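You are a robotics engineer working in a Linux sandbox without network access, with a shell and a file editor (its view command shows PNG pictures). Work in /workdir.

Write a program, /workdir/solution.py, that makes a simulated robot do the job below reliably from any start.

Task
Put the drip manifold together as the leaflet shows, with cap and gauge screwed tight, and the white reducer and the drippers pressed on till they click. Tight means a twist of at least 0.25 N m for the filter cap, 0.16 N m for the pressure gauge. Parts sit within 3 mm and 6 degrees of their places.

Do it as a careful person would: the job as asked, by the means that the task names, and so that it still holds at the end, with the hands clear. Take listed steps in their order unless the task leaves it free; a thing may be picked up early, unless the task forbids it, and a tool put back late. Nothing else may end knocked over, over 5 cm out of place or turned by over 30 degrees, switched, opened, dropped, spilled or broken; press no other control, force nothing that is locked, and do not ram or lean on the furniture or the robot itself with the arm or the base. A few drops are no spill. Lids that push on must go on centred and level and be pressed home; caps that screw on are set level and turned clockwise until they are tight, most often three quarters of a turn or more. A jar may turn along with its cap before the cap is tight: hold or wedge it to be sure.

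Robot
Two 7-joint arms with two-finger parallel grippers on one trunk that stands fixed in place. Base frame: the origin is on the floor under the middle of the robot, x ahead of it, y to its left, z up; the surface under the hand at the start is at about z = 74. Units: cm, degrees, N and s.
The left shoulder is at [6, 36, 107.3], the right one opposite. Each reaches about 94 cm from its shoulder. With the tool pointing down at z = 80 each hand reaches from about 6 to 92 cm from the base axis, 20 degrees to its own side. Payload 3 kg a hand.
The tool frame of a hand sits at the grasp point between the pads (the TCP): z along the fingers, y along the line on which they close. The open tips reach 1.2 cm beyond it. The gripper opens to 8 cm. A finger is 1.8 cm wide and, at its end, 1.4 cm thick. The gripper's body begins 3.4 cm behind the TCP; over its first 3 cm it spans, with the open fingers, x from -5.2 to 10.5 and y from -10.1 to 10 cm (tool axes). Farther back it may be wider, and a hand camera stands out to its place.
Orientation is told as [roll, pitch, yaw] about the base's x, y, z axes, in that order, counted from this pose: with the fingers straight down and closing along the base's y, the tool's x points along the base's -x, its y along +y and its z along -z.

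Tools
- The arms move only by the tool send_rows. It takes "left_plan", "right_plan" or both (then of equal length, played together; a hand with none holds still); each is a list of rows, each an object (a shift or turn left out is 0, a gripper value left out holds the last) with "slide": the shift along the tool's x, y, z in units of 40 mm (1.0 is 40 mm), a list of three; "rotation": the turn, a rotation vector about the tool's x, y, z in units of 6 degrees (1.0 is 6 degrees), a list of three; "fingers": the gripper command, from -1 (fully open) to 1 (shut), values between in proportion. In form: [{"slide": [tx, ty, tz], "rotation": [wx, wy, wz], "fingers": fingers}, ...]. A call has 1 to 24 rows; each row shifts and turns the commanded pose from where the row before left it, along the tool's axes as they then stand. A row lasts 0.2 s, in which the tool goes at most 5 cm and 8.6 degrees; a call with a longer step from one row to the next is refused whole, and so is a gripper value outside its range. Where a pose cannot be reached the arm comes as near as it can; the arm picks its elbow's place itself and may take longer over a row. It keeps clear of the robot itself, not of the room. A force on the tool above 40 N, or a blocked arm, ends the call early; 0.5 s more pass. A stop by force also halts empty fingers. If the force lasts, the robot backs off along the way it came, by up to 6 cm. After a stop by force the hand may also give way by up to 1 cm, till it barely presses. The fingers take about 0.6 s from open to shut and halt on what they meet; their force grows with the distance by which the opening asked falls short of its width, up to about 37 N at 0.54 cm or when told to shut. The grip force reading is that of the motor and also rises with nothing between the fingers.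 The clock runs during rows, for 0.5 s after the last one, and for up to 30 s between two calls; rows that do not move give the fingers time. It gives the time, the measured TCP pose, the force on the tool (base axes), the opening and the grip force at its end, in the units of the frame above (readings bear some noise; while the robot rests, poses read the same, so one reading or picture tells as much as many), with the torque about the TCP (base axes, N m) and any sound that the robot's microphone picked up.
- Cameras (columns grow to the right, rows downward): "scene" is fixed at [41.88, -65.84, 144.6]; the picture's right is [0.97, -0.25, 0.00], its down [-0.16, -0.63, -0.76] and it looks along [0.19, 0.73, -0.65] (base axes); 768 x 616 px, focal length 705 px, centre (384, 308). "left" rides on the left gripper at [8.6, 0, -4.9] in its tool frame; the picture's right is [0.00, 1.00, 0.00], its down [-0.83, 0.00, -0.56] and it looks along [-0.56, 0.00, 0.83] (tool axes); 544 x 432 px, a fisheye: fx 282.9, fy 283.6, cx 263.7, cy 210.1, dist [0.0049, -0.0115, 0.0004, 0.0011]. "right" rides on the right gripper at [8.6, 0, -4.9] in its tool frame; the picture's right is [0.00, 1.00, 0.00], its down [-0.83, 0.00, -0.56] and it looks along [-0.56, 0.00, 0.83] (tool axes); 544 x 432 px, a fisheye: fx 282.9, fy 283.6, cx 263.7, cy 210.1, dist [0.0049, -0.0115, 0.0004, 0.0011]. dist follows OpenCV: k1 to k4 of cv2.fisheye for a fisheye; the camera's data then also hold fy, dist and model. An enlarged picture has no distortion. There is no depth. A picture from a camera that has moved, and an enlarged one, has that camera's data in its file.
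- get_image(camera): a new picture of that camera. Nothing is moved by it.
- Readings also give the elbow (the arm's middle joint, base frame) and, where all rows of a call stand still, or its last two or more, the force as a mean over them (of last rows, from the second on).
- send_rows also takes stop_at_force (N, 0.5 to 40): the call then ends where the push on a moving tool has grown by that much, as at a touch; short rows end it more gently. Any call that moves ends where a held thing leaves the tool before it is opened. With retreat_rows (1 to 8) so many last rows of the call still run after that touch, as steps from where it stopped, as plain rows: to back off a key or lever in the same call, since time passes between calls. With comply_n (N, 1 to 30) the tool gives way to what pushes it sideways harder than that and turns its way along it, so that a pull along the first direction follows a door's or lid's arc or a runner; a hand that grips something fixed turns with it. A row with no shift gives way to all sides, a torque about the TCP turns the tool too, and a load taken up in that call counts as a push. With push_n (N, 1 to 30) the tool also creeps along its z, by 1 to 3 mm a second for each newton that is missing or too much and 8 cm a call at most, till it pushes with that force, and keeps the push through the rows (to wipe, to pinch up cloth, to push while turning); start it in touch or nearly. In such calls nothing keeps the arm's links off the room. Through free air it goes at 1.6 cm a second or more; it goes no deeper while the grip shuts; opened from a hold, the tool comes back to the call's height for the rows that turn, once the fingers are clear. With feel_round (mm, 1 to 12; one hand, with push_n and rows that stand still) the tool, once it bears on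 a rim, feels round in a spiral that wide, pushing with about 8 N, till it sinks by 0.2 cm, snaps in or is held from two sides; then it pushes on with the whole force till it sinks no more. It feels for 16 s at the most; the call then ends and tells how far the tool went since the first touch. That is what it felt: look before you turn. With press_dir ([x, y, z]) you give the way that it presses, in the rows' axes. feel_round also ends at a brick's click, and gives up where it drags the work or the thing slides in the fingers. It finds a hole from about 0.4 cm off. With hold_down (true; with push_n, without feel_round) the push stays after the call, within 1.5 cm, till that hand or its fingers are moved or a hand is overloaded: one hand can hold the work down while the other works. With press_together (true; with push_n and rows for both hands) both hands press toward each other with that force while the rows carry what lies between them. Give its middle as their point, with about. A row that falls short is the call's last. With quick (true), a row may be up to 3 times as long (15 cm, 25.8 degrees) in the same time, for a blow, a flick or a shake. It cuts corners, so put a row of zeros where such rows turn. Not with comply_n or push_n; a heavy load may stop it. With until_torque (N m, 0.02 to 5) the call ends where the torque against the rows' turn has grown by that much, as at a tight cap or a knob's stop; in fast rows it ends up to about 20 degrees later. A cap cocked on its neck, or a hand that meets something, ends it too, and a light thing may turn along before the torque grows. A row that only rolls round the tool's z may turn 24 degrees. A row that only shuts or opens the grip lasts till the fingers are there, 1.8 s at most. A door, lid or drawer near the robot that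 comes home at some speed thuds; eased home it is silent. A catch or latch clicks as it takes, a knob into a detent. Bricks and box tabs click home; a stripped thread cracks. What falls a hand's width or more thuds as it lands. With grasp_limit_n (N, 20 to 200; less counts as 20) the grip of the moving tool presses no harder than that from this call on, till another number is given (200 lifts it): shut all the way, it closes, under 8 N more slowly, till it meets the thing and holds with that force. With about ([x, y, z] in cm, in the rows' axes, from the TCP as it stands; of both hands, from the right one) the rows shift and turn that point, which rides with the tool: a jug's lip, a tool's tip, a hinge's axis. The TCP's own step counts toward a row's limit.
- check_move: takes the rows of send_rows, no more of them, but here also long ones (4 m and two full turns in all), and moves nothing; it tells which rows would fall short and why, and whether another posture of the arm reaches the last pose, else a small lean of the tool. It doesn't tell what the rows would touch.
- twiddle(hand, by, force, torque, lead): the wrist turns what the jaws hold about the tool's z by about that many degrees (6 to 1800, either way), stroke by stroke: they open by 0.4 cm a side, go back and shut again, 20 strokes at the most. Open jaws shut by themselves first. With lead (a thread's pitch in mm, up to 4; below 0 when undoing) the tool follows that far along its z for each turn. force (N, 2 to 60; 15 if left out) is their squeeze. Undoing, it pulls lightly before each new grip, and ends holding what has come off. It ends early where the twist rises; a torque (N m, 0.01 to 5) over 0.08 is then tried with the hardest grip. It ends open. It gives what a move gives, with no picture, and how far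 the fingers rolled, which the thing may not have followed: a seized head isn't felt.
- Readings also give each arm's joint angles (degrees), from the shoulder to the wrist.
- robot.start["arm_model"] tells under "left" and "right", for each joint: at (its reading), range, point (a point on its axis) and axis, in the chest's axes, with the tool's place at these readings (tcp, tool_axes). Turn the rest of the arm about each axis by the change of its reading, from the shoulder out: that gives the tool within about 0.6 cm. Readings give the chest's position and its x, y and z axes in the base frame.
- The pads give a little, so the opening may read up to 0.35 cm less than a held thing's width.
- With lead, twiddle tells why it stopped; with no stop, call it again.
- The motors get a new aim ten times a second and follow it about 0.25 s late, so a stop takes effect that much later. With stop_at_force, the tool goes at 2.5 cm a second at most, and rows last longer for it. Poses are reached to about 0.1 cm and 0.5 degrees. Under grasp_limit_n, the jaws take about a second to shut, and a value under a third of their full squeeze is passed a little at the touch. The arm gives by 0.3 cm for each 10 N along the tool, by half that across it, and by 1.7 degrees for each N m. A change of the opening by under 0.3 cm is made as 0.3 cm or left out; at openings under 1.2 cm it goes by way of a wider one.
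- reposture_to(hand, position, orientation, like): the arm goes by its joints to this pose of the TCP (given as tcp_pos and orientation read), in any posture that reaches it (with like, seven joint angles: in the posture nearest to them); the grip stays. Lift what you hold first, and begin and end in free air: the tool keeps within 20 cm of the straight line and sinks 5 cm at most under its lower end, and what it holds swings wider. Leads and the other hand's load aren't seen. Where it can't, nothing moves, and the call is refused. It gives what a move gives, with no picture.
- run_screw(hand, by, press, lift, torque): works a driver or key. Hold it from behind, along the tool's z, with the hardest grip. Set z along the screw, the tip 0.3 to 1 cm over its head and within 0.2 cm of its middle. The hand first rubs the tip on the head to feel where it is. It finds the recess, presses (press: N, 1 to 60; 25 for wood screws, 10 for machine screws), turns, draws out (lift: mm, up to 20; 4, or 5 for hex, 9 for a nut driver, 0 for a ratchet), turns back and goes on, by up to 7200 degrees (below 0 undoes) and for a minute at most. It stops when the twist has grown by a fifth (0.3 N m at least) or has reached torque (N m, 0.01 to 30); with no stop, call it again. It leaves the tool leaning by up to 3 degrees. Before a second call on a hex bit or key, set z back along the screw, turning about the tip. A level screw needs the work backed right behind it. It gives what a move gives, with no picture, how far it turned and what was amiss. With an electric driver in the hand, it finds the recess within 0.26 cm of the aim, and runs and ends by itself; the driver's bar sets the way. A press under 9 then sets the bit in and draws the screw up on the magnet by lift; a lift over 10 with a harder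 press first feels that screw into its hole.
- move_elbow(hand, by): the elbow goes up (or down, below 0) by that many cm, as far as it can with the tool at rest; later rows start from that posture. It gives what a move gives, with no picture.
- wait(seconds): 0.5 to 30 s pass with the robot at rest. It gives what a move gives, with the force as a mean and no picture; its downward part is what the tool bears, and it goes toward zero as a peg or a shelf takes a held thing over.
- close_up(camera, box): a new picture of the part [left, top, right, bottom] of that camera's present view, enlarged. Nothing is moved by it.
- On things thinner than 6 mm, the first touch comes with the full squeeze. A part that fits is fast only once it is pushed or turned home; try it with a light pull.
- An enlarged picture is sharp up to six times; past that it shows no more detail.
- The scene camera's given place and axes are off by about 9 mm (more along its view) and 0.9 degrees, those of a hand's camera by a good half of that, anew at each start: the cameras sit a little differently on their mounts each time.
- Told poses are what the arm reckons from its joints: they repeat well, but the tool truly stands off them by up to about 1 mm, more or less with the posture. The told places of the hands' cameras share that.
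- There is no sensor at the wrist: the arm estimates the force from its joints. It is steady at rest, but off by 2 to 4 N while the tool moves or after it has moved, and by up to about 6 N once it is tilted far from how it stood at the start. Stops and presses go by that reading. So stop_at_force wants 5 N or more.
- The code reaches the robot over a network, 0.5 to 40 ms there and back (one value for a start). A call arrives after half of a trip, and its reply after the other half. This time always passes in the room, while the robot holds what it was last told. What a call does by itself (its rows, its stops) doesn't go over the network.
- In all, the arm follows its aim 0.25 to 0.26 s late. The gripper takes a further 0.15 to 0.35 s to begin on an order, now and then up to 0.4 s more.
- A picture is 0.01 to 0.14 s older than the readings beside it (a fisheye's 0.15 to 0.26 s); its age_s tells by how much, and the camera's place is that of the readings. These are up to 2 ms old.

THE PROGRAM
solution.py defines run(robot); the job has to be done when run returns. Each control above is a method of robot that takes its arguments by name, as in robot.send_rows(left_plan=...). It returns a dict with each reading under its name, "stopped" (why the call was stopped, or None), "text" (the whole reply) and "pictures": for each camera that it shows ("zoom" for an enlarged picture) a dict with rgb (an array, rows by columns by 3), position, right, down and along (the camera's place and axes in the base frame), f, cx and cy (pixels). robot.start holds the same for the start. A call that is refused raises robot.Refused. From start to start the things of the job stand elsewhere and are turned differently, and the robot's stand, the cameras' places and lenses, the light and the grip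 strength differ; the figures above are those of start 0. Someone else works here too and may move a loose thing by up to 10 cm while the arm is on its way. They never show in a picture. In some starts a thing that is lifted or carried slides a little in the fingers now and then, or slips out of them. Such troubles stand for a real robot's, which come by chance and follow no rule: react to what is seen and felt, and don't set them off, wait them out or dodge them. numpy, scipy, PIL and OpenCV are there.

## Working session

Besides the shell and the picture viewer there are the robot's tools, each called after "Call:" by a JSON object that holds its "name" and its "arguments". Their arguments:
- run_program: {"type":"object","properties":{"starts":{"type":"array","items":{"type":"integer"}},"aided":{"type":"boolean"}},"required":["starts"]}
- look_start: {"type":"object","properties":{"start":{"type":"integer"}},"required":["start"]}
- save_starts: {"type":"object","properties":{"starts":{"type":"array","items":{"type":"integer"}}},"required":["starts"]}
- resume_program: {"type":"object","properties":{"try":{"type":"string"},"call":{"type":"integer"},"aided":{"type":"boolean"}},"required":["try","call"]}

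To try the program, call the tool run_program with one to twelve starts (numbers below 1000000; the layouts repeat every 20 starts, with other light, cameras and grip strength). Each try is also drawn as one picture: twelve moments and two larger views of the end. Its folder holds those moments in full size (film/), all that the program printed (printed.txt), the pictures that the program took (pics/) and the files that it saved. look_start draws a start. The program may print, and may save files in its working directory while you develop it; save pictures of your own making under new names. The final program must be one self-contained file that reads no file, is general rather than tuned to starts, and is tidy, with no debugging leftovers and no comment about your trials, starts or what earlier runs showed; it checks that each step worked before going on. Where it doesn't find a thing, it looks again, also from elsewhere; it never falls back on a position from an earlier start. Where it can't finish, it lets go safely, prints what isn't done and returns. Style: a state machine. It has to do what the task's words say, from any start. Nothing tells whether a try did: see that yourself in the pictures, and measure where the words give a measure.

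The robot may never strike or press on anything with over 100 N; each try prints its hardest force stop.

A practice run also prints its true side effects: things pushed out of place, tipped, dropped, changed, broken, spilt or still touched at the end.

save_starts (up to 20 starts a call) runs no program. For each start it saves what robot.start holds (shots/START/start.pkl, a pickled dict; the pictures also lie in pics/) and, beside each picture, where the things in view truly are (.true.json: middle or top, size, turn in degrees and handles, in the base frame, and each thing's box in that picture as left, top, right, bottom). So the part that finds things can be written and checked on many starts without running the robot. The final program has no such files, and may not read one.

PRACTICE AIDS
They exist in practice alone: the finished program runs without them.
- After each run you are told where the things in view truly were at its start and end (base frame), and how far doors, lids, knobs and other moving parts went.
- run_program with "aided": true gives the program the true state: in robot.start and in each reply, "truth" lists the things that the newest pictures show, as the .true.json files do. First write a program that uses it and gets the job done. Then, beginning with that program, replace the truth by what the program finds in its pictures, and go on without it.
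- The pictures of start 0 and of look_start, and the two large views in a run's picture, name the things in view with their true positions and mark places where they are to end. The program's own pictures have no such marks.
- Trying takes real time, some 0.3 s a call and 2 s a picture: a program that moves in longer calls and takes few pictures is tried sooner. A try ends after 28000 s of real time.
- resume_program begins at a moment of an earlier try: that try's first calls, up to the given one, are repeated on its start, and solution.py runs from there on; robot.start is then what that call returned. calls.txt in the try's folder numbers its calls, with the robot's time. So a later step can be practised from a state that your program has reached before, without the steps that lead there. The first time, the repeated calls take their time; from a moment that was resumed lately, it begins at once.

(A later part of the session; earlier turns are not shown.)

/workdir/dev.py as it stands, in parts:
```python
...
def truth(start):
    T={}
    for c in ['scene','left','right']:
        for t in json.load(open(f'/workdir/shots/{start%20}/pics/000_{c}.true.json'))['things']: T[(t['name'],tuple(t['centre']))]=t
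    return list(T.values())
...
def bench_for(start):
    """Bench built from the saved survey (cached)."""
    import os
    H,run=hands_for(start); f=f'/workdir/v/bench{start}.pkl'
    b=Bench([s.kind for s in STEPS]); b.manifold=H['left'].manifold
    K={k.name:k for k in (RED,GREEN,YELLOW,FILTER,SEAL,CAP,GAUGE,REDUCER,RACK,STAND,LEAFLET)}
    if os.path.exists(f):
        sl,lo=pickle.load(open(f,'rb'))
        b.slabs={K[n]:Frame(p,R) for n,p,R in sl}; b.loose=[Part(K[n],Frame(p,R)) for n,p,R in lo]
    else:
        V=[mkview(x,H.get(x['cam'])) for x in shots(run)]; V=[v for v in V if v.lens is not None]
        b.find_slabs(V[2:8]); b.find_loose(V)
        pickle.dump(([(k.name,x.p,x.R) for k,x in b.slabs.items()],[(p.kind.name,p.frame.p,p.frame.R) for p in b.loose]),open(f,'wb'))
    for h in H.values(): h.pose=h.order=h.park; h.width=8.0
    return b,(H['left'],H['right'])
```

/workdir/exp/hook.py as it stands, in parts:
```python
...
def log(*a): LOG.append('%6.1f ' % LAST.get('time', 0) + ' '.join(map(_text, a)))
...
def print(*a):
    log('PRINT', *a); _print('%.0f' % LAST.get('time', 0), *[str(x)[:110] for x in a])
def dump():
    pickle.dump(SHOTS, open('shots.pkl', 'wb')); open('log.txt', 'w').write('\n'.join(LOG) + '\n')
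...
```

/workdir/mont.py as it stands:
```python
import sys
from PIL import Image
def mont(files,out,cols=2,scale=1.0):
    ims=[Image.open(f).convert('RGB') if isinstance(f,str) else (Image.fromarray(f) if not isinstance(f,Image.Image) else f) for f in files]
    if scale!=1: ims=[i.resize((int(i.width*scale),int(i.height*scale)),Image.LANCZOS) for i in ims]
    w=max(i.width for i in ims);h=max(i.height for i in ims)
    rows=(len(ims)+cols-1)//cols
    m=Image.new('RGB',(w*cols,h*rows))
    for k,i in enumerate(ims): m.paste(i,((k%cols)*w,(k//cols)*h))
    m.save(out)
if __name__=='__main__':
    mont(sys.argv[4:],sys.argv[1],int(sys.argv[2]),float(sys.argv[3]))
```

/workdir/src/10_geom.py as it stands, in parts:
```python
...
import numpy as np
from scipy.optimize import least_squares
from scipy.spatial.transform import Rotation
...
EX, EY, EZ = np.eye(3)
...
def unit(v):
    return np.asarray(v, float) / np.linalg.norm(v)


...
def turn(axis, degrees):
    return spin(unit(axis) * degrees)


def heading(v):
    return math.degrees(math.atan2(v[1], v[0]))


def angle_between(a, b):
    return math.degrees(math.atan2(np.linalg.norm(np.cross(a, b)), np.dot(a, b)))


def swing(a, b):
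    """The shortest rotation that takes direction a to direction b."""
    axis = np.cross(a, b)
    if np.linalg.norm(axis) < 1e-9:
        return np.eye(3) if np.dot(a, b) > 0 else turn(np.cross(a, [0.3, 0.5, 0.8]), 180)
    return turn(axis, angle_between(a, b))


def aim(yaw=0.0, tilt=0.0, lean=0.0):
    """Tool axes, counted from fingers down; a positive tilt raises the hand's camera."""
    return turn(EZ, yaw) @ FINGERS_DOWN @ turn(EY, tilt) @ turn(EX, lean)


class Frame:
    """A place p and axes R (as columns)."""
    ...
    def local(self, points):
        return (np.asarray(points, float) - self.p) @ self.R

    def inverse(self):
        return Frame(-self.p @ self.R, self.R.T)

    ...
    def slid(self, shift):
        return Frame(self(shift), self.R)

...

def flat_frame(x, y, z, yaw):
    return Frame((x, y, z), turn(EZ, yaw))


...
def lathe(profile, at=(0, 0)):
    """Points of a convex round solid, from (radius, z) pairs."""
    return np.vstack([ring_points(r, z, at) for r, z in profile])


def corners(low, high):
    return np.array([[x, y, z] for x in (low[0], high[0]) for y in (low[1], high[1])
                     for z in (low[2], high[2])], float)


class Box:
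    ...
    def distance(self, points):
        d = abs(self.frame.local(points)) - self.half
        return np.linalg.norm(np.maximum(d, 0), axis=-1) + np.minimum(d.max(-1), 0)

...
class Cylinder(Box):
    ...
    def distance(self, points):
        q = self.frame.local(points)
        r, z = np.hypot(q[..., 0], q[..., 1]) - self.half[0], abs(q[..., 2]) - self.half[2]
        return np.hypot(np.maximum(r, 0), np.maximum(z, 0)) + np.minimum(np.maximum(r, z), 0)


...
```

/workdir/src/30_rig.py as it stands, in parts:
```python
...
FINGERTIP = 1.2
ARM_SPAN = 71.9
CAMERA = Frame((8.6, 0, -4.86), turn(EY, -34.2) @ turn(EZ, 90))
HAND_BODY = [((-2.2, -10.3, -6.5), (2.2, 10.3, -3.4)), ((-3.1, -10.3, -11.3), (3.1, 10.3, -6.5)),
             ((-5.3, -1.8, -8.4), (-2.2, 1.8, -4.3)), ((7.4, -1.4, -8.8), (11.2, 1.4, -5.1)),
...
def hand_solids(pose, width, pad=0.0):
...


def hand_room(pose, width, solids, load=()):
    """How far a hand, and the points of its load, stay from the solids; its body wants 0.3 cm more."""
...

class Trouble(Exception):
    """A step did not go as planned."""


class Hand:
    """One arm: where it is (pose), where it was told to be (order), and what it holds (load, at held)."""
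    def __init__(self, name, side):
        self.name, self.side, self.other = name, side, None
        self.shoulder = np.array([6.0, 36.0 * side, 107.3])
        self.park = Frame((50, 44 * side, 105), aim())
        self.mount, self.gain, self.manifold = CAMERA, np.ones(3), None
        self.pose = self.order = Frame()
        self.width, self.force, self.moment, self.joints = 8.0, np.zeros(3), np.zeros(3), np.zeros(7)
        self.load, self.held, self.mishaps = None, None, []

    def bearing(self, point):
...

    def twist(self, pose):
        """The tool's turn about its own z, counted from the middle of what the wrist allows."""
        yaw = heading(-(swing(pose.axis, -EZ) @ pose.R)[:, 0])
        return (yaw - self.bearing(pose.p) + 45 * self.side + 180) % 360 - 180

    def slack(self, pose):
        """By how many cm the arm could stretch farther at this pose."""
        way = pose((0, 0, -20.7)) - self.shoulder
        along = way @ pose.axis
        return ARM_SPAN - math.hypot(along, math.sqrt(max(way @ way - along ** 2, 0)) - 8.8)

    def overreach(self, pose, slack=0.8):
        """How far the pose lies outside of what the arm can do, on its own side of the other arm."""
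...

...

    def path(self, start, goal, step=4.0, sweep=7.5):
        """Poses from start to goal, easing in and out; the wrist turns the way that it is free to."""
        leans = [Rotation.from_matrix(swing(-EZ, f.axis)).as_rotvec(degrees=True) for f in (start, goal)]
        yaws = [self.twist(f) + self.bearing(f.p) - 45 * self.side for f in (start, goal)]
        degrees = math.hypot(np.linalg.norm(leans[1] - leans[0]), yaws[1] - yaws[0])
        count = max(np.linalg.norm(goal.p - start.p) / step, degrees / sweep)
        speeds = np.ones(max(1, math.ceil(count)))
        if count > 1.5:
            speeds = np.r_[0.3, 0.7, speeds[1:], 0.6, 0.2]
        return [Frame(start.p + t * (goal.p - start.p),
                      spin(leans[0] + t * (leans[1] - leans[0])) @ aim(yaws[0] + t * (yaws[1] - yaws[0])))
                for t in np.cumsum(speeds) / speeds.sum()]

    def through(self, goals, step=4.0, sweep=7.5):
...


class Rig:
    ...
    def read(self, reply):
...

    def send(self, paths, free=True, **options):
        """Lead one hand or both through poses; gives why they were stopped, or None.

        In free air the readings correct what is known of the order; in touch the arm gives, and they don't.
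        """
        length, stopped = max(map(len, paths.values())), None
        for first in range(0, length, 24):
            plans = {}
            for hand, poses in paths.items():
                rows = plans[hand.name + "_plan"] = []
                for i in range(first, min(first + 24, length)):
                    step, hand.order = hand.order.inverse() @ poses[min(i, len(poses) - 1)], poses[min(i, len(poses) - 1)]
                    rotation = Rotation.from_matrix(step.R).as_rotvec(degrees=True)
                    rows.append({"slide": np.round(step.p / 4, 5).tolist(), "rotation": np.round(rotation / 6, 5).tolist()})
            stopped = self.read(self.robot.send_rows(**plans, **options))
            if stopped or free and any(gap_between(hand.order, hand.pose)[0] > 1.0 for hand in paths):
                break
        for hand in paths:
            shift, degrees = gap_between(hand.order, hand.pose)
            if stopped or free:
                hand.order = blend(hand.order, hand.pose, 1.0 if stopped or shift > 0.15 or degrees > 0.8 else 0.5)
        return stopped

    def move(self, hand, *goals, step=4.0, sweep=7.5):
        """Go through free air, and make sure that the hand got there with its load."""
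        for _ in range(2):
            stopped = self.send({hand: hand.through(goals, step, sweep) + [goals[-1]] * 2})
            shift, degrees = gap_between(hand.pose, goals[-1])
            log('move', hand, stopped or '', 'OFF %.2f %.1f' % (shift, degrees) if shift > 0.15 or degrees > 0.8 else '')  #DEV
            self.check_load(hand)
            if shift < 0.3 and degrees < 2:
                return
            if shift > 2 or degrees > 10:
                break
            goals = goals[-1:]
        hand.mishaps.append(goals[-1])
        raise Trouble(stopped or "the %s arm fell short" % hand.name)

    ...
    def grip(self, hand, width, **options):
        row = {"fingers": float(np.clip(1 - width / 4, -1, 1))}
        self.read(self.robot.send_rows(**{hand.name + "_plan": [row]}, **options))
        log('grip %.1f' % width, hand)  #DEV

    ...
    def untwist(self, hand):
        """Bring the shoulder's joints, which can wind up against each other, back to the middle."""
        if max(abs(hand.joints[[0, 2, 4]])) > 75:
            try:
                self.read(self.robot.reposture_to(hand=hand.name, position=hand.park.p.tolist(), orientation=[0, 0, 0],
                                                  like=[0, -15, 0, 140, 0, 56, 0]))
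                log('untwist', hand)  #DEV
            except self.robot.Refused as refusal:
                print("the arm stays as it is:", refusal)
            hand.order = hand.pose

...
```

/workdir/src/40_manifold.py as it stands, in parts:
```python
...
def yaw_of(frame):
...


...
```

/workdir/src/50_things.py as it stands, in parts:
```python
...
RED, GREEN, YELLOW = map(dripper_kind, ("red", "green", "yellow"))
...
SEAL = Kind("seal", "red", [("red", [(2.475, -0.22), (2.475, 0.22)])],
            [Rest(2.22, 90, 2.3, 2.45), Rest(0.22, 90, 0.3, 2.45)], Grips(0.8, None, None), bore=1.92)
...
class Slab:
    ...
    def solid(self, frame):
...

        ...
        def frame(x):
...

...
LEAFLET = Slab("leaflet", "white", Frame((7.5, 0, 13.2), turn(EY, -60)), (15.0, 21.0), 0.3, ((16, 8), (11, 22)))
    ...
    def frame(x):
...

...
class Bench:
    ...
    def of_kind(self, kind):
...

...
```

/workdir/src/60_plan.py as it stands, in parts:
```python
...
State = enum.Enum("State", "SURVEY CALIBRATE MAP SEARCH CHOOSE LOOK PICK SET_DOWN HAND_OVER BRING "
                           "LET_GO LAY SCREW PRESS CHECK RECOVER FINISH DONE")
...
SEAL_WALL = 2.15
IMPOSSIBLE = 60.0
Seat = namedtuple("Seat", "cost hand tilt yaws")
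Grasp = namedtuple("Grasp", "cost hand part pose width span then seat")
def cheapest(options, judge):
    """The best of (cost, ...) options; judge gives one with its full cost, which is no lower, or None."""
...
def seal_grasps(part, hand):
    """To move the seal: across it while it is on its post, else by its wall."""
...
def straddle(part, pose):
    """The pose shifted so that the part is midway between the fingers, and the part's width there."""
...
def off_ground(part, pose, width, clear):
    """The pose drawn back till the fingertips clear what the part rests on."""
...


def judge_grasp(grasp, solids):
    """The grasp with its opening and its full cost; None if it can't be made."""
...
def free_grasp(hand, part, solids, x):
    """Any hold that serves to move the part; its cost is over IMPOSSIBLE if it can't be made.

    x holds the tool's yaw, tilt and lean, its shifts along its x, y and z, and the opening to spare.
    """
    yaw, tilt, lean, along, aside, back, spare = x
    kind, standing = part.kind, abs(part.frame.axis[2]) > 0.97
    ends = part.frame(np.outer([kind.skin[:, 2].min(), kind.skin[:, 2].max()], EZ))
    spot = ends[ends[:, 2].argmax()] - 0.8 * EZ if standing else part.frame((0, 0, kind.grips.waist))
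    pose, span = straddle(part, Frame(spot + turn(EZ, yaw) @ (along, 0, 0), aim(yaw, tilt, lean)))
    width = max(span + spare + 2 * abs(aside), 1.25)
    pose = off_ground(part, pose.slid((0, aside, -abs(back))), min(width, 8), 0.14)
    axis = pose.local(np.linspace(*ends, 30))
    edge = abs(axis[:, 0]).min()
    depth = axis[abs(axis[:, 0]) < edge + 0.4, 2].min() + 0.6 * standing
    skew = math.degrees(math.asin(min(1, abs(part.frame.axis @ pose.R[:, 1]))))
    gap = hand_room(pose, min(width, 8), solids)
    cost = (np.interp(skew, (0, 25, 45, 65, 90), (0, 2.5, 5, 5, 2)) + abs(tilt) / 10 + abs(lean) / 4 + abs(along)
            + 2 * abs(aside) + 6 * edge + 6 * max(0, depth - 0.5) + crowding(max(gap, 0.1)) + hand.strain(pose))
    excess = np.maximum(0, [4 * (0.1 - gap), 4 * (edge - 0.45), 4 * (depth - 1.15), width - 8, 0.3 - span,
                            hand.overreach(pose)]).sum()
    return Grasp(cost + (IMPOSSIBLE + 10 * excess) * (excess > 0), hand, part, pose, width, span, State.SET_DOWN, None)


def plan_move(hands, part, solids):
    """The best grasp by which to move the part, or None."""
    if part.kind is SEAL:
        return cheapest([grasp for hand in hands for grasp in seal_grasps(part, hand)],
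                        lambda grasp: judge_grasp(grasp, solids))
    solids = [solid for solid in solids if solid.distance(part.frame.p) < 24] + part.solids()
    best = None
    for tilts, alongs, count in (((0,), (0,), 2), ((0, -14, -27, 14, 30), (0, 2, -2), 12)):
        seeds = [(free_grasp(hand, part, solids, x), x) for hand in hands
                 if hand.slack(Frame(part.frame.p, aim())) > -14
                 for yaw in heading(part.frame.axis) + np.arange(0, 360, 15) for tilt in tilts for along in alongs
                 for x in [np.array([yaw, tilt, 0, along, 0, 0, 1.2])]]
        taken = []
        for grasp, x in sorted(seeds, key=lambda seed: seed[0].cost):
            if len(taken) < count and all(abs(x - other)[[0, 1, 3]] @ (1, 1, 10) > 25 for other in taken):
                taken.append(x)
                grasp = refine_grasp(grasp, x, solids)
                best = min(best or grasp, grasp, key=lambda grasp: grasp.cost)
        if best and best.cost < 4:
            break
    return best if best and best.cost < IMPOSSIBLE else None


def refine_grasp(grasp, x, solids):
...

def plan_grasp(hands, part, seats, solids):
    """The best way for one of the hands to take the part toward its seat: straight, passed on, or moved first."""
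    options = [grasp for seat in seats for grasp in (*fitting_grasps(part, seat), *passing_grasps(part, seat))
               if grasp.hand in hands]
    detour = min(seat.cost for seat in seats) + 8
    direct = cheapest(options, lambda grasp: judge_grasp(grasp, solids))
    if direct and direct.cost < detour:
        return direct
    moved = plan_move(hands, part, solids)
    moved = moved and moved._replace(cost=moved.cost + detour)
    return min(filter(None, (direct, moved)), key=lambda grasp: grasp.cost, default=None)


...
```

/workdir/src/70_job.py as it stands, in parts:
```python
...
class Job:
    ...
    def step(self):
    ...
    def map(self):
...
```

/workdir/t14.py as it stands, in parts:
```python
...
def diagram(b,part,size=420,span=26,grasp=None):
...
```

View /workdir/shots/5/pics/000_scene.png

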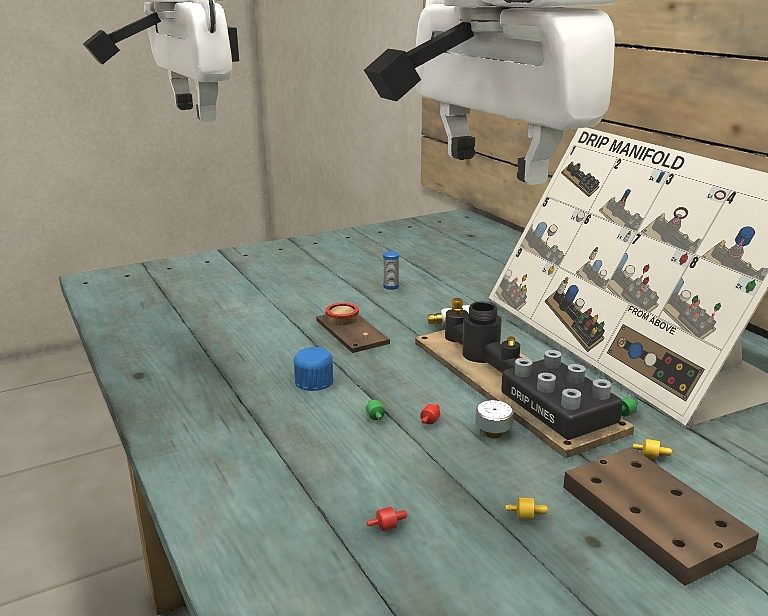

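View /workdir/shots/15/pics/000_scene.png

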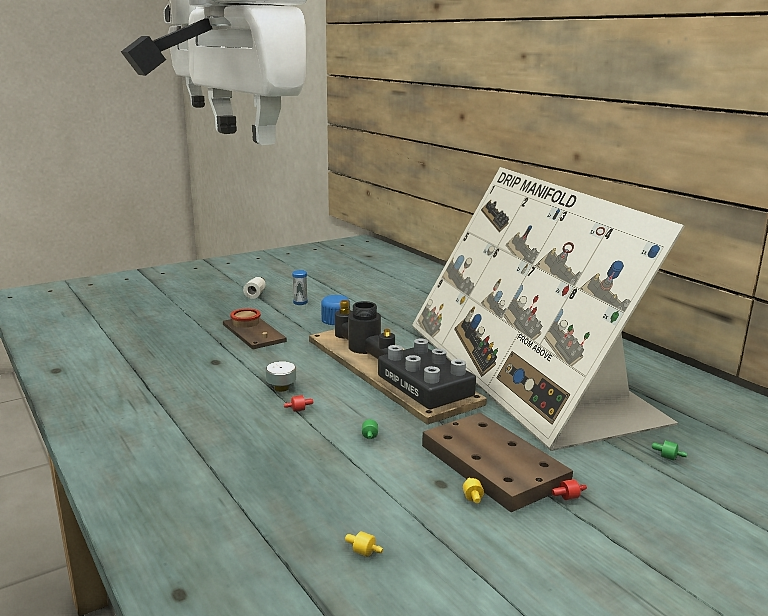

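```bash
cd /workdir && cat > t15.py <<'E'
from dev import *
from t14 import diagram
ims=[]
for s in (5,15):
    b,H=bench_for(s); H[0].other,H[1].other=H[1],H[0]
    for p in b.of_kind(GREEN):
        if p.frame.p[0]>75:
            print(s,p.frame.p,p.frame.axis,'manifold',b.manifold.p,yaw_of(b.manifold),'leaflet',b.slabs[LEAFLET].p,yaw_of(b.slabs[LEAFLET]))
            for h in H:
                print(h.name,h.bearing(p.frame.p),[round(h.slack(Frame(p.frame.p+(0,0,.4),aim(h.bearing(p.frame.p),t))),1) for t in (0,10,20,30,40,50)])
            ims.append(diagram(b,p,size=600,span=44))
    for t in truth(s):
        if t['name']=='dripper' and t['centre'][0]>75: print(t)
mont(ims,'v/hard.png',2,1)
E
python3 t15.py
```

```text
5 [ 86.338 -12.347  74.996] [ 0.996  0.082 -0.028] manifold [79.042 -8.828 73.968] 0.03337756276942146 leaflet [91.227  2.845 73.968] -3.5496488138530133
left -31.03950489574041 [-13.8, -17.4, -21.2, -25.1, -29.0, -32.7]
right 16.405169988422326 [-3.9, -7.4, -11.2, -15.1, -19.0, -22.8]
{'name': 'dripper', 'centre': [86.4, -12.3, 75.0], 'size': [2.0, 2.0, 3.9], 'yaw': -175.0, 'tilt': 90, 'foot_top_z': [74.0, 76.0], 'box': [291, 248, 301, 257]}
{'name': 'dripper', 'centre': [82.3, -20.1, 75.0], 'size': [2.0, 2.0, 3.9], 'yaw': 44.0, 'tilt': 90, 'foot_top_z': [73.9, 76.1], 'box': [244, 224, 262, 239]}
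15 [ 93.546 -42.353  75.029] [ 0.419 -0.907 -0.036] manifold [ 79.093 -13.865  74.033] 0.02532081867951793 leaflet [ 87.307 -13.2    74.033] -12.656979938623818
left -41.82851685421102 [-37.4, -41.0, -44.8, -48.7, -52.6, -56.3]
right -4.15068949854968 [-7.9, -11.4, -15.2, -19.1, -23.0, -26.8]
{'name': 'dripper', 'centre': [77.6, -41.7, 75.0], 'size': [2.0, 2.0, 3.9], 'yaw': -127.0, 'tilt': 90, 'foot_top_z': [74.0, 76.0], 'box': [132, 225, 142, 241]}
{'name': 'dripper', 'centre': [93.6, -42.4, 75.0], 'size': [2.0, 2.0, 3.9], 'yaw': 112.0, 'tilt': 90, 'foot_top_z': [74.0, 76.0], 'box': [146, 281, 161, 292]}
```

View /workdir/v/hard.png

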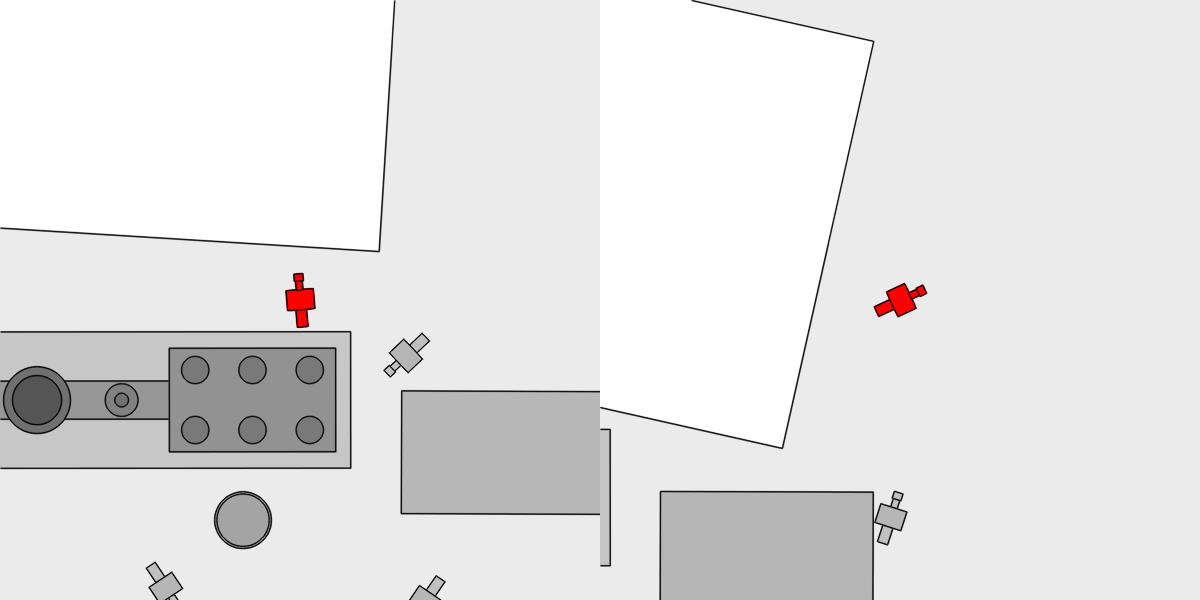

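```bash
cd /workdir && cat > t16.py <<'E'
from dev import *
from t14 import diagram
from scipy.optimize import differential_evolution
def twist(self, pose):
    way = unit(pose((0,0,-20.7)) - self.shoulder) - 0.35*EZ
    x, y, _ = way @ pose.R
    return (math.degrees(math.atan2(-y, -x)) + 45*self.side + 180) % 360 - 180
s=int(sys.argv[1]); b,H=bench_for(s); H[0].other,H[1].other=H[1],H[0]
h=H[1]
for yaw in (0,40,100,-70): print(h.twist(Frame((70,-10,80),aim(yaw))), twist(h,Frame((70,-10,80),aim(yaw))))
Hand.twist=twist
part=[p for p in b.of_kind(GREEN) if p.frame.p[0]>80][0]
solids=[x for x in b.solids(part) if x.distance(part.frame.p)<24]
def geo(x):
    yaw,tilt,lean,along,aside,back,spare=x
    spot=part.frame((0,0,0.05))
    pose,span=straddle(part,Frame(spot+turn(EZ,yaw)@(along,0,0),aim(yaw,tilt,lean)))
    width=min(8,max(span+spare+2*abs(aside),1.25))
    pose=off_ground(part,pose.slid((0,aside,-back)),width,0.14)
    ends = part.frame(np.outer([-1.93,1.95], EZ))
    axis = pose.local(np.linspace(*ends, 30)); edge=abs(axis[:,0]).min(); depth=axis[abs(axis[:,0])<edge+.4,2].min()
    skew = math.degrees(math.asin(min(1, abs(part.frame.axis @ pose.R[:, 1]))))
    return pose,width,span,edge,depth,skew
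def cost(x):
    pose,width,span,edge,depth,skew=geo(x)
    gap=hand_room(pose,width,solids)+0.3; own=hand_room(pose,width,part.solids())
    return -min(gap,1.2)+4*max(0,0.15-own)+4*max(0,edge-.45)+4*max(0,depth-1.1)+h.overreach(pose,0.6)+4*max(0,.3-span)
ims=[]
for lo in (-110,-20,70,160):
    r=differential_evolution(cost,[(lo,lo+90),(-30,60),(-25,25),(-2.3,2.3),(-3,3),(0,1.2),(0.4,2)],maxiter=45,popsize=12,seed=1,polish=False,tol=0)
    pose,width,span,edge,depth,skew=geo(r.x)
    print('%.2f'%r.fun,r.x.round(1),'w%.1f span%.1f edge%.2f depth%.2f skew%.0f slack%.1f twist%.0f room%.2f'%(width,span,edge,depth,skew,h.slack(pose),h.twist(pose),hand_room(pose,width,solids)),pose.p,flush=True)
    ims.append(diagram(b,part,size=400,span=36,grasp=Grasp(0,h,part,pose,width,span,None,None)))
mont(ims,'v/hard%d.png'%s,4,1)
E
(python3 t16.py 5 > v/o5.txt &  python3 t16.py 15 > v/o15.txt; wait); cat v/o5.txt v/o15.txt; python3 mont.py v/hard.png 1 1 v/hard5.png v/hard15.png
```

```text
-67.10944834375167 -67.10944834375167
-27.109448343751666 -27.109448343751666
32.890551656248334 32.890551656248334
-137.10944834375167 -137.10944834375167
-0.34 [-23.1  -5.2 -15.2  -0.2  -0.1   0.6   0.8] w3.3 span2.4 edge0.04 depth1.10 skew25 slack0.7 twist-75 room0.04 [ 85.98  -12.593  76.159]
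-0.83 [ 11.2 -18.5  -4.8   1.5  -2.8   0.9   1.5] w8.0 span2.0 edge0.01 depth1.09 skew8 slack0.6 twist-43 room0.53 [ 88.096 -15.005  75.895]
-0.10 [159.1  11.1  15.8   0.3  -2.    1.1   0.9] w7.2 span2.4 edge0.05 depth1.11 skew21 slack1.2 twist105 room-0.17 [ 86.346 -10.693  76.739]
-0.15 [162.4  11.2  15.3   0.3  -2.2   0.7   0.9] w7.6 span2.3 edge0.04 depth1.09 skew18 slack1.0 twist108 room-0.15 [ 86.299 -10.47   76.754]
-67.10944834375167 -67.10944834375167
-27.109448343751666 -27.109448343751666
32.890551656248334 32.890551656248334
-137.10944834375167 -137.10944834375167
1.55 [-20.2 -29.9  -5.8   0.6  -2.5   1.1   1.5] w8.0 span2.8 edge0.02 depth1.10 skew48 slack0.5 twist-60 room-1.78 [ 92.669 -45.026  75.954]
-0.61 [ 67.4 -28.2  23.    1.9   0.2   0.1   0.6] w3.4 span2.4 edge0.45 depth1.10 skew52 slack0.6 twist47 room0.35 [ 92.949 -40.941  76.482]
-0.49 [ 70.1 -24.2  24.3   1.9   0.1   0.5   0.6] w2.9 span2.1 edge0.44 depth1.10 skew48 slack0.6 twist46 room0.23 [ 92.897 -40.8    76.471]
-1.20 [215.9  41.    5.    0.9  -1.8   0.8   1.8] w8.0 span3.9 edge0.34 depth1.08 skew76 slack0.6 twist-145 room0.92 [ 91.333 -41.93   75.791]
```

View /workdir/v/hard.png

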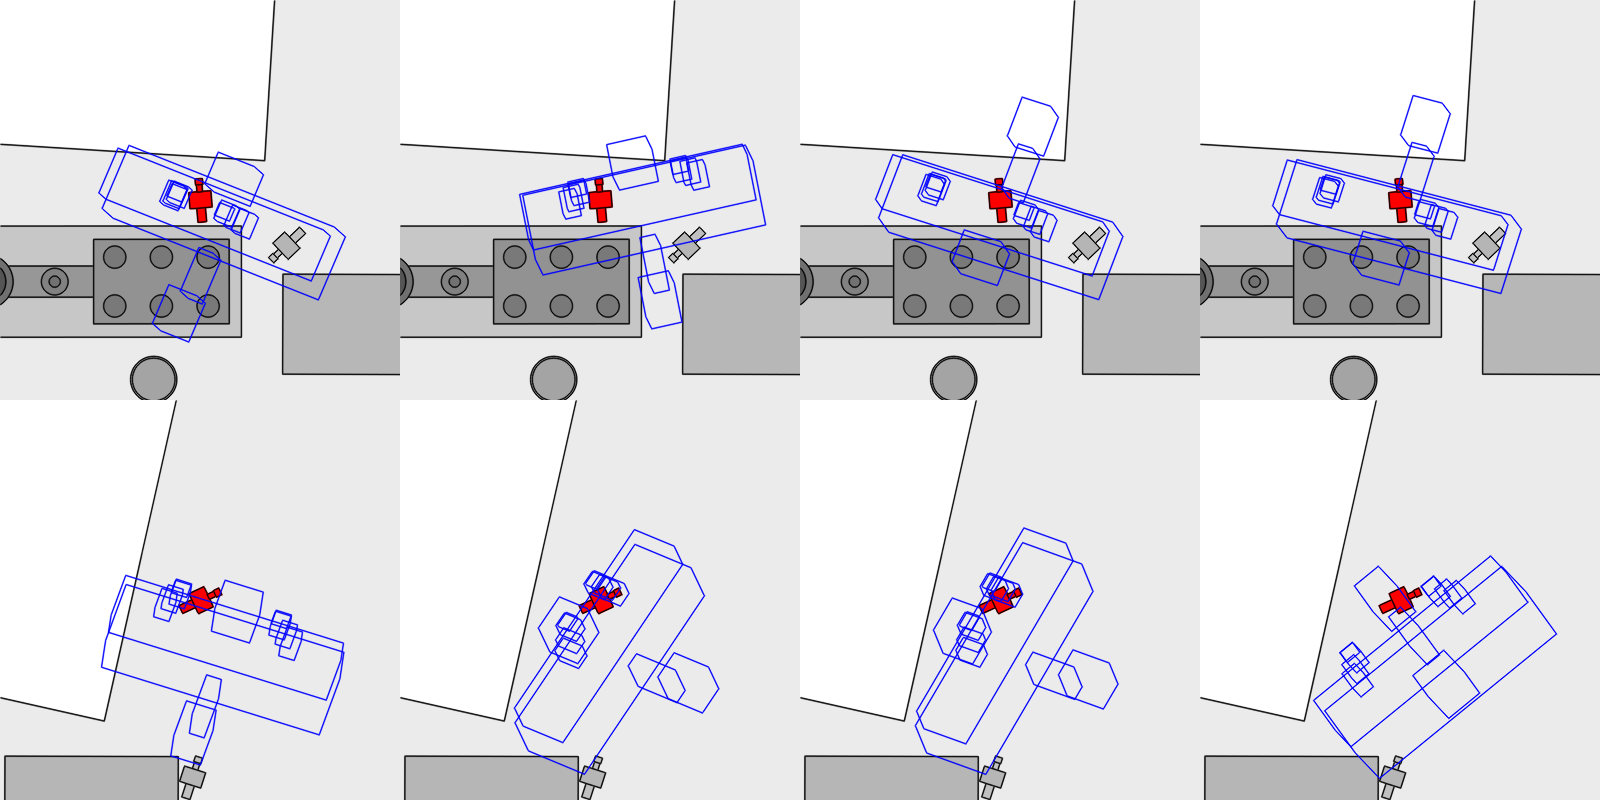

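```bash
cd /workdir && cp -r src src_024 && python3 - <<'E'
import re
def sub(f,a,b,n=1):
    s=open(f).read(); assert s.count(a)>=1,(f,a); assert n!=1 or s.count(a)==1,(f,a,s.count(a)); open(f,'w').write(s.replace(a,b))
g='src/10_geom.py'
sub(g,"from scipy.optimize import least_squares","from scipy.optimize import differential_evolution, least_squares")
sub(g,'''def angle_between(a, b):''','''def wrap(degrees):
    return (degrees + 180) % 360 - 180


def angle_between(a, b):''')
sub(g,'''def flat_frame(x, y, z, yaw):''','''def tool_yaw(pose):
    """The yaw of a tool, with its lean taken out."""
    return heading(-(swing(pose.axis, -EZ) @ pose.R)[:, 0])


def flat_frame(x, y, z, yaw):''')
r='src/30_rig.py'
sub(r,"self.park = Frame((50, 44 * side, 105), aim())","self.park = Frame((63, 50 * side, 98), aim())")
sub(r,'''        yaw = heading(-(swing(pose.axis, -EZ) @ pose.R)[:, 0])
        return (yaw - self.bearing(pose.p) + 45 * self.side + 180) % 360 - 180
''','''        forearm = unit(pose(WRIST) - self.shoulder) - 0.35 * EZ
        return wrap(heading(-forearm @ pose.R) + 45 * self.side)

    def yaw(self, pose):
        """The tool's yaw, counted on past a half turn as the wrist winds."""
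        rough = self.twist(pose) + self.bearing(pose.p) - 45 * self.side
        return rough + wrap(tool_yaw(pose) - rough)
''')
sub(r,"way = pose((0, 0, -20.7)) - self.shoulder","way = pose(WRIST) - self.shoulder")
sub(r,"ARM_SPAN = 71.9\n","ARM_SPAN = 71.9\nWRIST = (0, 0, -20.7)\n")
sub(r,"yaws = [self.twist(f) + self.bearing(f.p) - 45 * self.side for f in (start, goal)]","yaws = [self.yaw(f) for f in (start, goal)]")
sub(r,"step=4.0, sweep=7.5","step=4.5, sweep=7.5",0)
sub(r,'''    def send(self, paths, free=True, **options):
        """Lead one hand or both through poses; gives why they were stopped, or None.
''','''    def send(self, paths, free=True, width=None, **options):
        """Lead one hand or both through poses, and the fingers to a width; gives why they were stopped, or None.
''')
sub(r,'''                    step, hand.order = hand.order.inverse() @ poses[min(i, len(poses) - 1)], poses[min(i, len(poses) - 1)]
                    rotation = Rotation.from_matrix(step.R).as_rotvec(degrees=True)
                    rows.append({"slide": np.round(step.p / 4, 5).tolist(), "rotation": np.round(rotation / 6, 5).tolist()})
''','''                    pose = poses[min(i, len(poses) - 1)]
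                    rows.append(row_for(hand.order.inverse() @ pose, width))
                    hand.order = pose
''')
sub(r,'''class Trouble(Exception):''','''def row_for(step, width=None):
    rotation = Rotation.from_matrix(step.R).as_rotvec(degrees=True)
    row = {"slide": np.round(step.p / 4, 5).tolist(), "rotation": np.round(rotation / 6, 5).tolist()}
    return row if width is None else dict(row, fingers=float(np.clip(1 - width / 4, -1, 1)))


class Trouble(Exception):''')
sub(r,'''    def move(self, hand, *goals, step=4.5, sweep=7.5):
        """Go through free air, and make sure that the hand got there with its load."""
        for _ in range(2):
            stopped = self.send({hand: hand.through(goals, step, sweep) + [goals[-1]] * 2})
''','''    def move(self, hand, *goals, step=4.5, width=None):
        """Go through free air, and make sure that the hand got there with its load."""
        for _ in range(2):
            stopped = self.send({hand: hand.through(goals, step) + [goals[-1]] * 2}, width=width)
''')
sub(r,'''            if shift < 0.3 and degrees < 2:
                return
''','''            if shift < 0.3 and degrees < 2:
                if width and abs(hand.width - width) > 0.35:
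                    self.grip(hand, width)
                return
''')
sub(r,'''        row = {"fingers": float(np.clip(1 - width / 4, -1, 1))}
        self.read(self.robot.send_rows(**{hand.name + "_plan": [row]}, **options))
''','''        self.read(self.robot.send_rows(**{hand.name + "_plan": [row_for(Frame(), width)]}, **options))
''')
sub(r,'''        if max(abs(hand.joints[[0, 2, 4]])) > 75:''','''        if max(abs(hand.joints[[0, 2, 4]])) > 60 or hand.joints[1] < 0:''')
sub(r,"like=[0, -15, 0, 140, 0, 56, 0]))","like=[-14, 14, 0, 109, 0, 57, -14]))")
E
python3 - <<'E'
import re
for l in open('/workdir/runs/024_start6/log.txt'):
    if 'untwist' in l or ('move' in l and ' 105' in l[:45]): print(l[:150].rstrip())
E
```

```text
 105.6 move L [62.97 32.32 79.95] y-0 t0 F[ 0.6 -1.5  1. ] M[ 0.07 -0.03  0.13] w6.96 J[ 17  31 -12 122  13  29  -5]
 578.1 untwist R [ 50.02 -43.99 105.  ] y0 t0 F[-0.4 -0.1  1.7] M[ 0.15  0.01 -0.01] w5.32 J[ -2 -16  -8 139  -3  57  -8]
 643.9 untwist L [ 49.98  43.99 105.01] y-0 t0 F[-0.9 -0.5  2. ] M[-0.01 -0.03  0.03] w2.86 J[ -2 -16  -8 139  -2  57  -8]
 944.7 move R [ 49.95 -43.93 105.04] y0 t-0 F[ 0.8  1.  -0.7] M[-0.02  0.21  0.03] w2.86 J[-78 -36  62 137  35  66 -38]
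 947.6 untwist R [ 50.02 -44.01 104.97] y-0 t-0 F[ 0.3 -0.4  2. ] M[0.17 0.13 0.16] w2.86 J[ -3 -16  -7 139  -2  57  -8]
 971.6 move L [ 50.03  43.97 105.03] y-0 t0 F[1.  0.5 1.6] M[-0.07  0.12  0.01] w3.42 J[ 69 -51 -68 135 -48  76  27]
1050.6 move L [ 50.07  43.89 105.08] y-0 t-0 F[0.5 0.2 0.2] M[-0.06  0.02 -0.02] w2.86 J[-12 -16   1 139   0  57 -10]  OFF 0.15 0.2
1073.8 move R [ 50.03 -44.03 105.03] y-0 t-0 F[1.9 0.7 0.2] M[0.02 0.28 0.04] w8.00 J[ 44 -26 -52 138 -23  60   8]
1094.8 move L [ 49.95  44.05 105.09] y0 t-0 F[-0.6  1.  -0.2] M[-0.02  0.   -0.01] w7.95 J[ -8 -16  -3 139  -1  57 -10]
1152.3 move L [ 49.96  44.07 105.04] y-0 t-0 F[-2.1 -0.5  1.1] M[-0.1  -0.23 -0.03] w2.86 J[-130   29  124  138  -27   62   11]
1157.0 untwist L [ 49.98  43.99 104.99] y-0 t0 F[-1.5  0.   1.5] M[ 0.12 -0.13  0.05] w2.86 J[ -3 -16  -7 139  -2  57  -9]
```

```bash
cd /workdir && python3 - <<'E'
f='src/60_plan.py'; s=open(f).read()
a=s.index('def plan_move(hands'); b=s.index('def plan_grasp(')
s=s[:a]+'''def plan_move(hands, part, solids):
    """The best grasp by which to move the part, or None: a plain one if that serves, else one searched for."""
    if part.kind is SEAL:
        return cheapest([grasp for hand in hands for grasp in seal_grasps(part, hand)],
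                        lambda grasp: judge_grasp(grasp, solids))
    solids = [solid for solid in solids if solid.distance(part.frame.p) < 20] + part.solids()
    slacks = {hand: hand.slack(Frame(part.frame.p, aim())) for hand in hands}
    hands = [hand for hand in hands if slacks[hand] > min(0, max(slacks.values()) - 3)]
    best = min((free_grasp(hand, part, solids, (yaw, 0, 0, 0, 0, 0, spare)) for hand in hands
                for yaw in heading(part.frame.axis) + np.arange(0, 360, 15) for spare in (1.4, 0.7)),
               key=lambda grasp: grasp.cost)
    for hand, quarter in itertools.product(hands, range(4)):
        if best.cost < GOOD_GRASP:
            break
        yaw = hand.bearing(part.frame.p) - 45 * hand.side - 180 + 90 * quarter
        bounds = [(yaw, yaw + 90), (-30, 55), (-22, 22), (-2.3, 2.3), (-3, 3), (0, 1), (0.5, 2)]
        x = differential_evolution(lambda x: free_grasp(hand, part, solids, x).cost, bounds, popsize=7, maxiter=30,
                                   seed=len(hand.mishaps), recombination=0.9, polish=False, tol=0).x
        best = min(best, free_grasp(hand, part, solids, x), key=lambda grasp: grasp.cost)
    return best if best.cost < IMPOSSIBLE else None


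'''+s[b:]
s=s.replace("IMPOSSIBLE = 60.0\n","GOOD_GRASP, IMPOSSIBLE = 4.0, 60.0\n")
s=s.replace("pose.slid((0, aside, -abs(back)))","pose.slid((0, aside, -back))")
s=s.replace('''    width = max(span + spare + 2 * abs(aside), 1.25)
    pose = off_ground(part, pose.slid((0, aside, -back)), min(width, 8), 0.14)
''','''    width = float(np.clip(span + spare + 2 * abs(aside), 1.25, 8))
    pose = off_ground(part, pose.slid((0, aside, -back)), width, 0.14)
''')
s=s.replace("gap = hand_room(pose, min(width, 8), solids)","gap = hand_room(pose, width, solids)")
s=s.replace('''4 * (depth - 1.15), width - 8, 0.3 - span,
                            hand.overreach(pose)]).sum()
    return Grasp(cost + (IMPOSSIBLE + 10 * excess) * (excess > 0), hand, part, pose, width, span, State.SET_DOWN, None)''','''4 * (depth - 1.15), 0.3 - span,
                            span + 2 * abs(aside) + 0.3 - width, hand.overreach(pose)]).sum()
    cost = IMPOSSIBLE + 100 * excess + cost / 10 if excess else cost
    return Grasp(cost, hand, part, pose, width, span, State.SET_DOWN, None)''')
open(f,'w').write(s)
E
cat > t14.py <<'E'
from dev import *
import time
def diagram(b,part,size=420,span=26,grasp=None):
    im=np.full((size,size,3),235,np.uint8); c=part.frame.p; k=size/span
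    def uv(P): P=np.atleast_2d(P); return np.c_[size/2-(P[:,1]-c[1])*k,size/2-(P[:,0]-c[0])*k]
    def hull(s,col,fill=True):
        P=s.frame(lathe([(s.half[0],-s.half[2]),(s.half[0],s.half[2])]) if isinstance(s,Cylinder) else corners(-s.half,s.half))
        h=cv2.convexHull(np.round(uv(P)*8).astype(np.int32))
        if fill: cv2.fillConvexPoly(im,h,col,cv2.LINE_AA,3)
        cv2.polylines(im,[h],True,(0,0,0) if fill else col,1,cv2.LINE_AA,3)
    for s in sorted(b.solids(part),key=lambda s:s.top): hull(s,[int(max(40,215-(s.top-74)*16))]*3 if s.top<90 else (255,255,255))
    for s in part.solids(): hull(s,(255,0,0))
    if grasp:
        for s in hand_solids(grasp.pose,grasp.width)[:-2]: hull(s,(0,0,255),False)
    return im
def gtext(g,solids):
    if not g: return 'None'
    R=g.pose.R; q=g.pose.local(g.part.frame.p)
    return '%s c%.1f y%.0f t%.0f l%.0f w%.1f span%.1f skew%.0f q%s slack%.1f tw%.0f room%.2f'%(g.hand.name[0],g.cost,tool_yaw(g.pose),math.degrees(math.asin(R[2,0])),math.degrees(math.asin(R[2,1])),g.width,g.span,math.degrees(math.asin(min(1,abs(g.part.frame.axis@R[:,1])))),q.round(1),g.hand.slack(g.pose),g.hand.twist(g.pose),hand_room(g.pose,g.width,solids))
if __name__=='__main__':
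  ims=[]
  for s in map(int,sys.argv[1:]):
    b,H=bench_for(s)
    for p in b.loose:
        if p.kind is SEAL: continue
        t=time.time(); g=plan_move(H,p,b.solids(p)); t=time.time()-t
        if not g or g.cost>3.9 or t>1:
            print(s,p.kind.name[:5],p.frame.p[:2].round(0),gtext(g,b.solids(p)),'%.0fs'%t,flush=True)
            im=diagram(b,p,grasp=g,size=300)
            cv2.putText(im,'%d %s c%s'%(s,p.kind.name[:5],g and round(g.cost,1)),(4,16),0,0.55,(200,0,200),2); ims.append(im)
  pickle.dump(ims,open('v/d%s.pkl'%sys.argv[1],'wb'))
E
sed -i 's/    for h in H.values(): h.pose=h.order=h.park; h.width=8.0/    for h in H.values(): h.pose=h.order=h.park; h.width=8.0\n    H["left"].other,H["right"].other=H["right"],H["left"]/' dev.py
export OMP_NUM_THREADS=1 OPENBLAS_NUM_THREADS=1; (python3 t14.py 0 1 2 3 4 5 6 7 8 9 > v/o5.txt &  python3 t14.py 10 11 12 13 14 15 16 17 18 19 > v/o15.txt; wait); cat v/o5.txt v/o15.txt
```

```text
0 green [ 77. -23.] r c4.0 y-33 t0 l0 w7.6 span3.9 skew88 q[0.  0.9 0.4] slack8.4 tw-88 room0.79 5s
0 green [ 76. -18.] r c6.0 y23 t0 l-0 w3.0 span2.0 skew31 q[ 1.7 -0.3  0.3] slack5.9 tw-36 room0.46 13s
0 yello [ 64. -11.] r c3.8 y31 t0 l-0 w3.2 span1.7 skew17 q[-1.8  0.1  0.5] slack18.4 tw-38 room0.71 17s
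0 yello [68. -8.] l c5.7 y-94 t-1 l0 w5.2 span3.7 skew61 q[-0.4 -0.   0.5] slack3.9 tw-14 room0.68 33s
1 red d [62. 20.] l c3.8 y-174 t9 l1 w3.5 span2.4 skew21 q[-0.1 -0.   0.5] slack23.9 tw-110 room0.56 4s
1 red d [75. 12.] l c1.7 y11 t3 l-0 w3.2 span2.0 skew0 q[0.5 0.  0.4] slack4.8 tw73 room0.49 13s
1 green [ 71. -23.] r c3.1 y-25 t0 l0 w6.8 span3.9 skew89 q[0.  0.4 0.4] slack13.6 tw-81 room0.79 4s
2 red d [ 63. -28.] r c5.6 y92 t-1 l-0 w5.4 span3.7 skew58 q[-0.1 -0.   0.5] slack21.8 tw40 room0.68 17s
2 green [ 72. -33.] r c4.8 y29 t-1 l8 w3.0 span2.0 skew0 q[ 0.3 -0.1  0.7] slack12.3 tw-13 room0.46 14s
3 reduc [84. 21.] l c2.5 y-113 t2 l0 w4.8 span2.8 skew0 q[-0.1 -0.   0.3] slack0.9 tw-56 room1.48 4s
3 red d [ 68. -22.] r c4.0 y77 t-11 l0 w5.6 span3.9 skew89 q[-0.   0.   0.5] slack17.1 tw28 room0.51 11s
3 green [ 64. -25.] r c3.4 y-2 t-0 l0 w5.7 span3.9 skew81 q[-0.3 -0.   0.5] slack20.4 tw-58 room0.76 6s
3 yello [ 91. -40.] r c5.6 y4 t-26 l0 w3.7 span2.0 skew9 q[-1.5 -0.1  1.3] slack3.7 tw-33 room0.77 8s
4 filte [82. 11.] l c1.1 y-179 t10 l0 w4.3 span2.7 skew0 q[-0.3 -0.   2.9] slack3.9 tw-113 room0.80 2s
4 red d [66. 11.] l c4.4 y11 t-11 l-0 w5.7 span3.9 skew80 q[-0.  -0.   0.5] slack17.1 tw86 room0.80 33s
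5 reduc [82. 19.] l c6.0 y-58 t-1 l0 w5.4 span3.7 skew35 q[-1.9  0.8  0.4] slack4.0 tw-1 room0.79 12s
5 green [ 86. -12.] None 17s
5 yello [ 82. -20.] r c4.6 y146 t11 l0 w3.3 span2.0 skew13 q[-1.3 -0.1  0.2] slack3.5 tw83 room0.61 15s
7 cap [86. 20.] l c2.1 y-176 t20 l0 w6.6 span5.0 skew0 q[-0.3  0.   1.7] slack4.1 tw-114 room0.80 1s
7 red d [76. -5.] r c4.8 y-8 t4 l-0 w3.8 span2.4 skew21 q[0.1 0.  0.5] slack1.7 tw-75 room0.55 14s
7 yello [ 68. -23.] r c6.3 y84 t-11 l0 w4.9 span3.5 skew52 q[-0.   0.   0.6] slack17.3 tw37 room0.70 15s
8 green [ 59. -44.] r c3.9 y-3 t-0 l0 w5.5 span3.9 skew80 q[-0.3  0.   0.5] slack26.2 tw-39 room0.69 3s
8 yello [ 75. -16.] r c1.2 y7 t1 l0 w3.4 span2.0 skew1 q[0.6 0.  0.5] slack6.6 tw-54 room0.68 8s
9 cap [83. 12.] l c1.6 y-180 t16 l0 w6.7 span5.0 skew0 q[-0.3 -0.   1.7] slack4.0 tw-112 room1.46 2s
9 green [ 66. -24.] r c3.4 y12 t-13 l-0 w5.9 span3.9 skew89 q[-0.  -0.   0.4] slack21.8 tw-45 room0.78 9s
9 green [ 64. -38.] r c5.3 y30 t-0 l-0 w2.7 span1.8 skew22 q[-1.8  0.1  0.5] slack22.9 tw-11 room0.44 12s
10 green [76.  0.] r c5.4 y-1 t1 l2 w5.5 span3.9 skew88 q[-0.   0.   0.5] slack0.9 tw-71 room0.66 32s
10 yello [ 73. -10.] r c3.3 y-37 t0 l-0 w5.0 span3.9 skew86 q[ 0.1 -0.   0.5] slack7.5 tw-103 room0.51 3s
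11 yello [76. -7.] r c5.8 y1 t1 l0 w5.3 span3.7 skew59 q[-0.  -0.   0.5] slack4.0 tw-66 room0.60 16s
12 red d [60. -9.] l c3.3 y159 t3 l-0 w4.4 span2.4 skew29 q[-0.1 -0.   0.5] slack10.4 tw-115 room0.82 4s
13 red d [78. -6.] r c6.0 y29 t0 l-0 w5.1 span3.9 skew79 q[-0.3 -0.   0.5] slack1.8 tw-39 room0.52 14s
13 yello [ 84. -31.] r c4.4 y-1 t-3 l-0 w2.8 span1.7 skew16 q[-1.7 -0.   0.6] slack3.9 tw-50 room0.54 7s
14 cap [89. 45.] l c2.7 y-9 t-26 l-0 w6.6 span5.0 skew0 q[0.5 0.  1.6] slack4.0 tw20 room0.79 3s
14 yello [ 89. -21.] r c4.0 y172 t31 l0 w3.7 span2.0 skew0 q[0.  0.  0.7] slack3.0 tw101 room2.27 7s
15 red d [ 78. -42.] r c4.7 y90 t-0 l0 w5.6 span3.9 skew73 q[-0.5 -0.   0.4] slack7.9 tw50 room0.77 7s
15 green [ 94. -42.] r c17.7 y-141 t47 l-0 w8.0 span3.9 skew76 q[0.  1.4 0.9] slack0.8 tw-135 room0.38 8s
15 yello [ 69. -36.] r c5.2 y-0 t0 l0 w5.6 span3.8 skew63 q[-0.1  0.   0.5] slack16.8 tw-45 room0.80 10s
16 green [75. -1.] r c5.4 y-2 t0 l-0 w5.3 span3.9 skew84 q[0.2 0.  0.5] slack1.6 tw-74 room0.51 30s
16 yello [60.  4.] l c2.4 y175 t3 l-0 w5.5 span3.9 skew90 q[-0.   0.   0.5] slack17.3 tw-109 room0.79 4s
17 red d [ 59. -21.] r c4.9 y-0 t-1 l1 w5.4 span3.9 skew76 q[-0.5 -0.1  0.4] slack24.7 tw-61 room0.62 18s
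18 green [ 75. -15.] r c5.0 y2 t2 l0 w5.9 span3.9 skew73 q[0.5 0.  0.5] slack6.0 tw-60 room0.72 14s
18 yello [ 60. -15.] l c3.6 y155 t3 l-1 w5.3 span3.9 skew84 q[ 0.  -0.   0.6] slack6.5 tw-115 room0.69 4s
19 red d [ 62. -13.] l c2.4 y176 t3 l-0 w5.5 span3.9 skew90 q[-0.  -0.   0.4] slack6.4 tw-96 room0.86 4s
19 green [ 77. -13.] r c3.9 y17 t2 l0 w4.4 span2.4 skew29 q[ 0.1 -0.   0.4] slack3.9 tw-46 room0.58 8s
```

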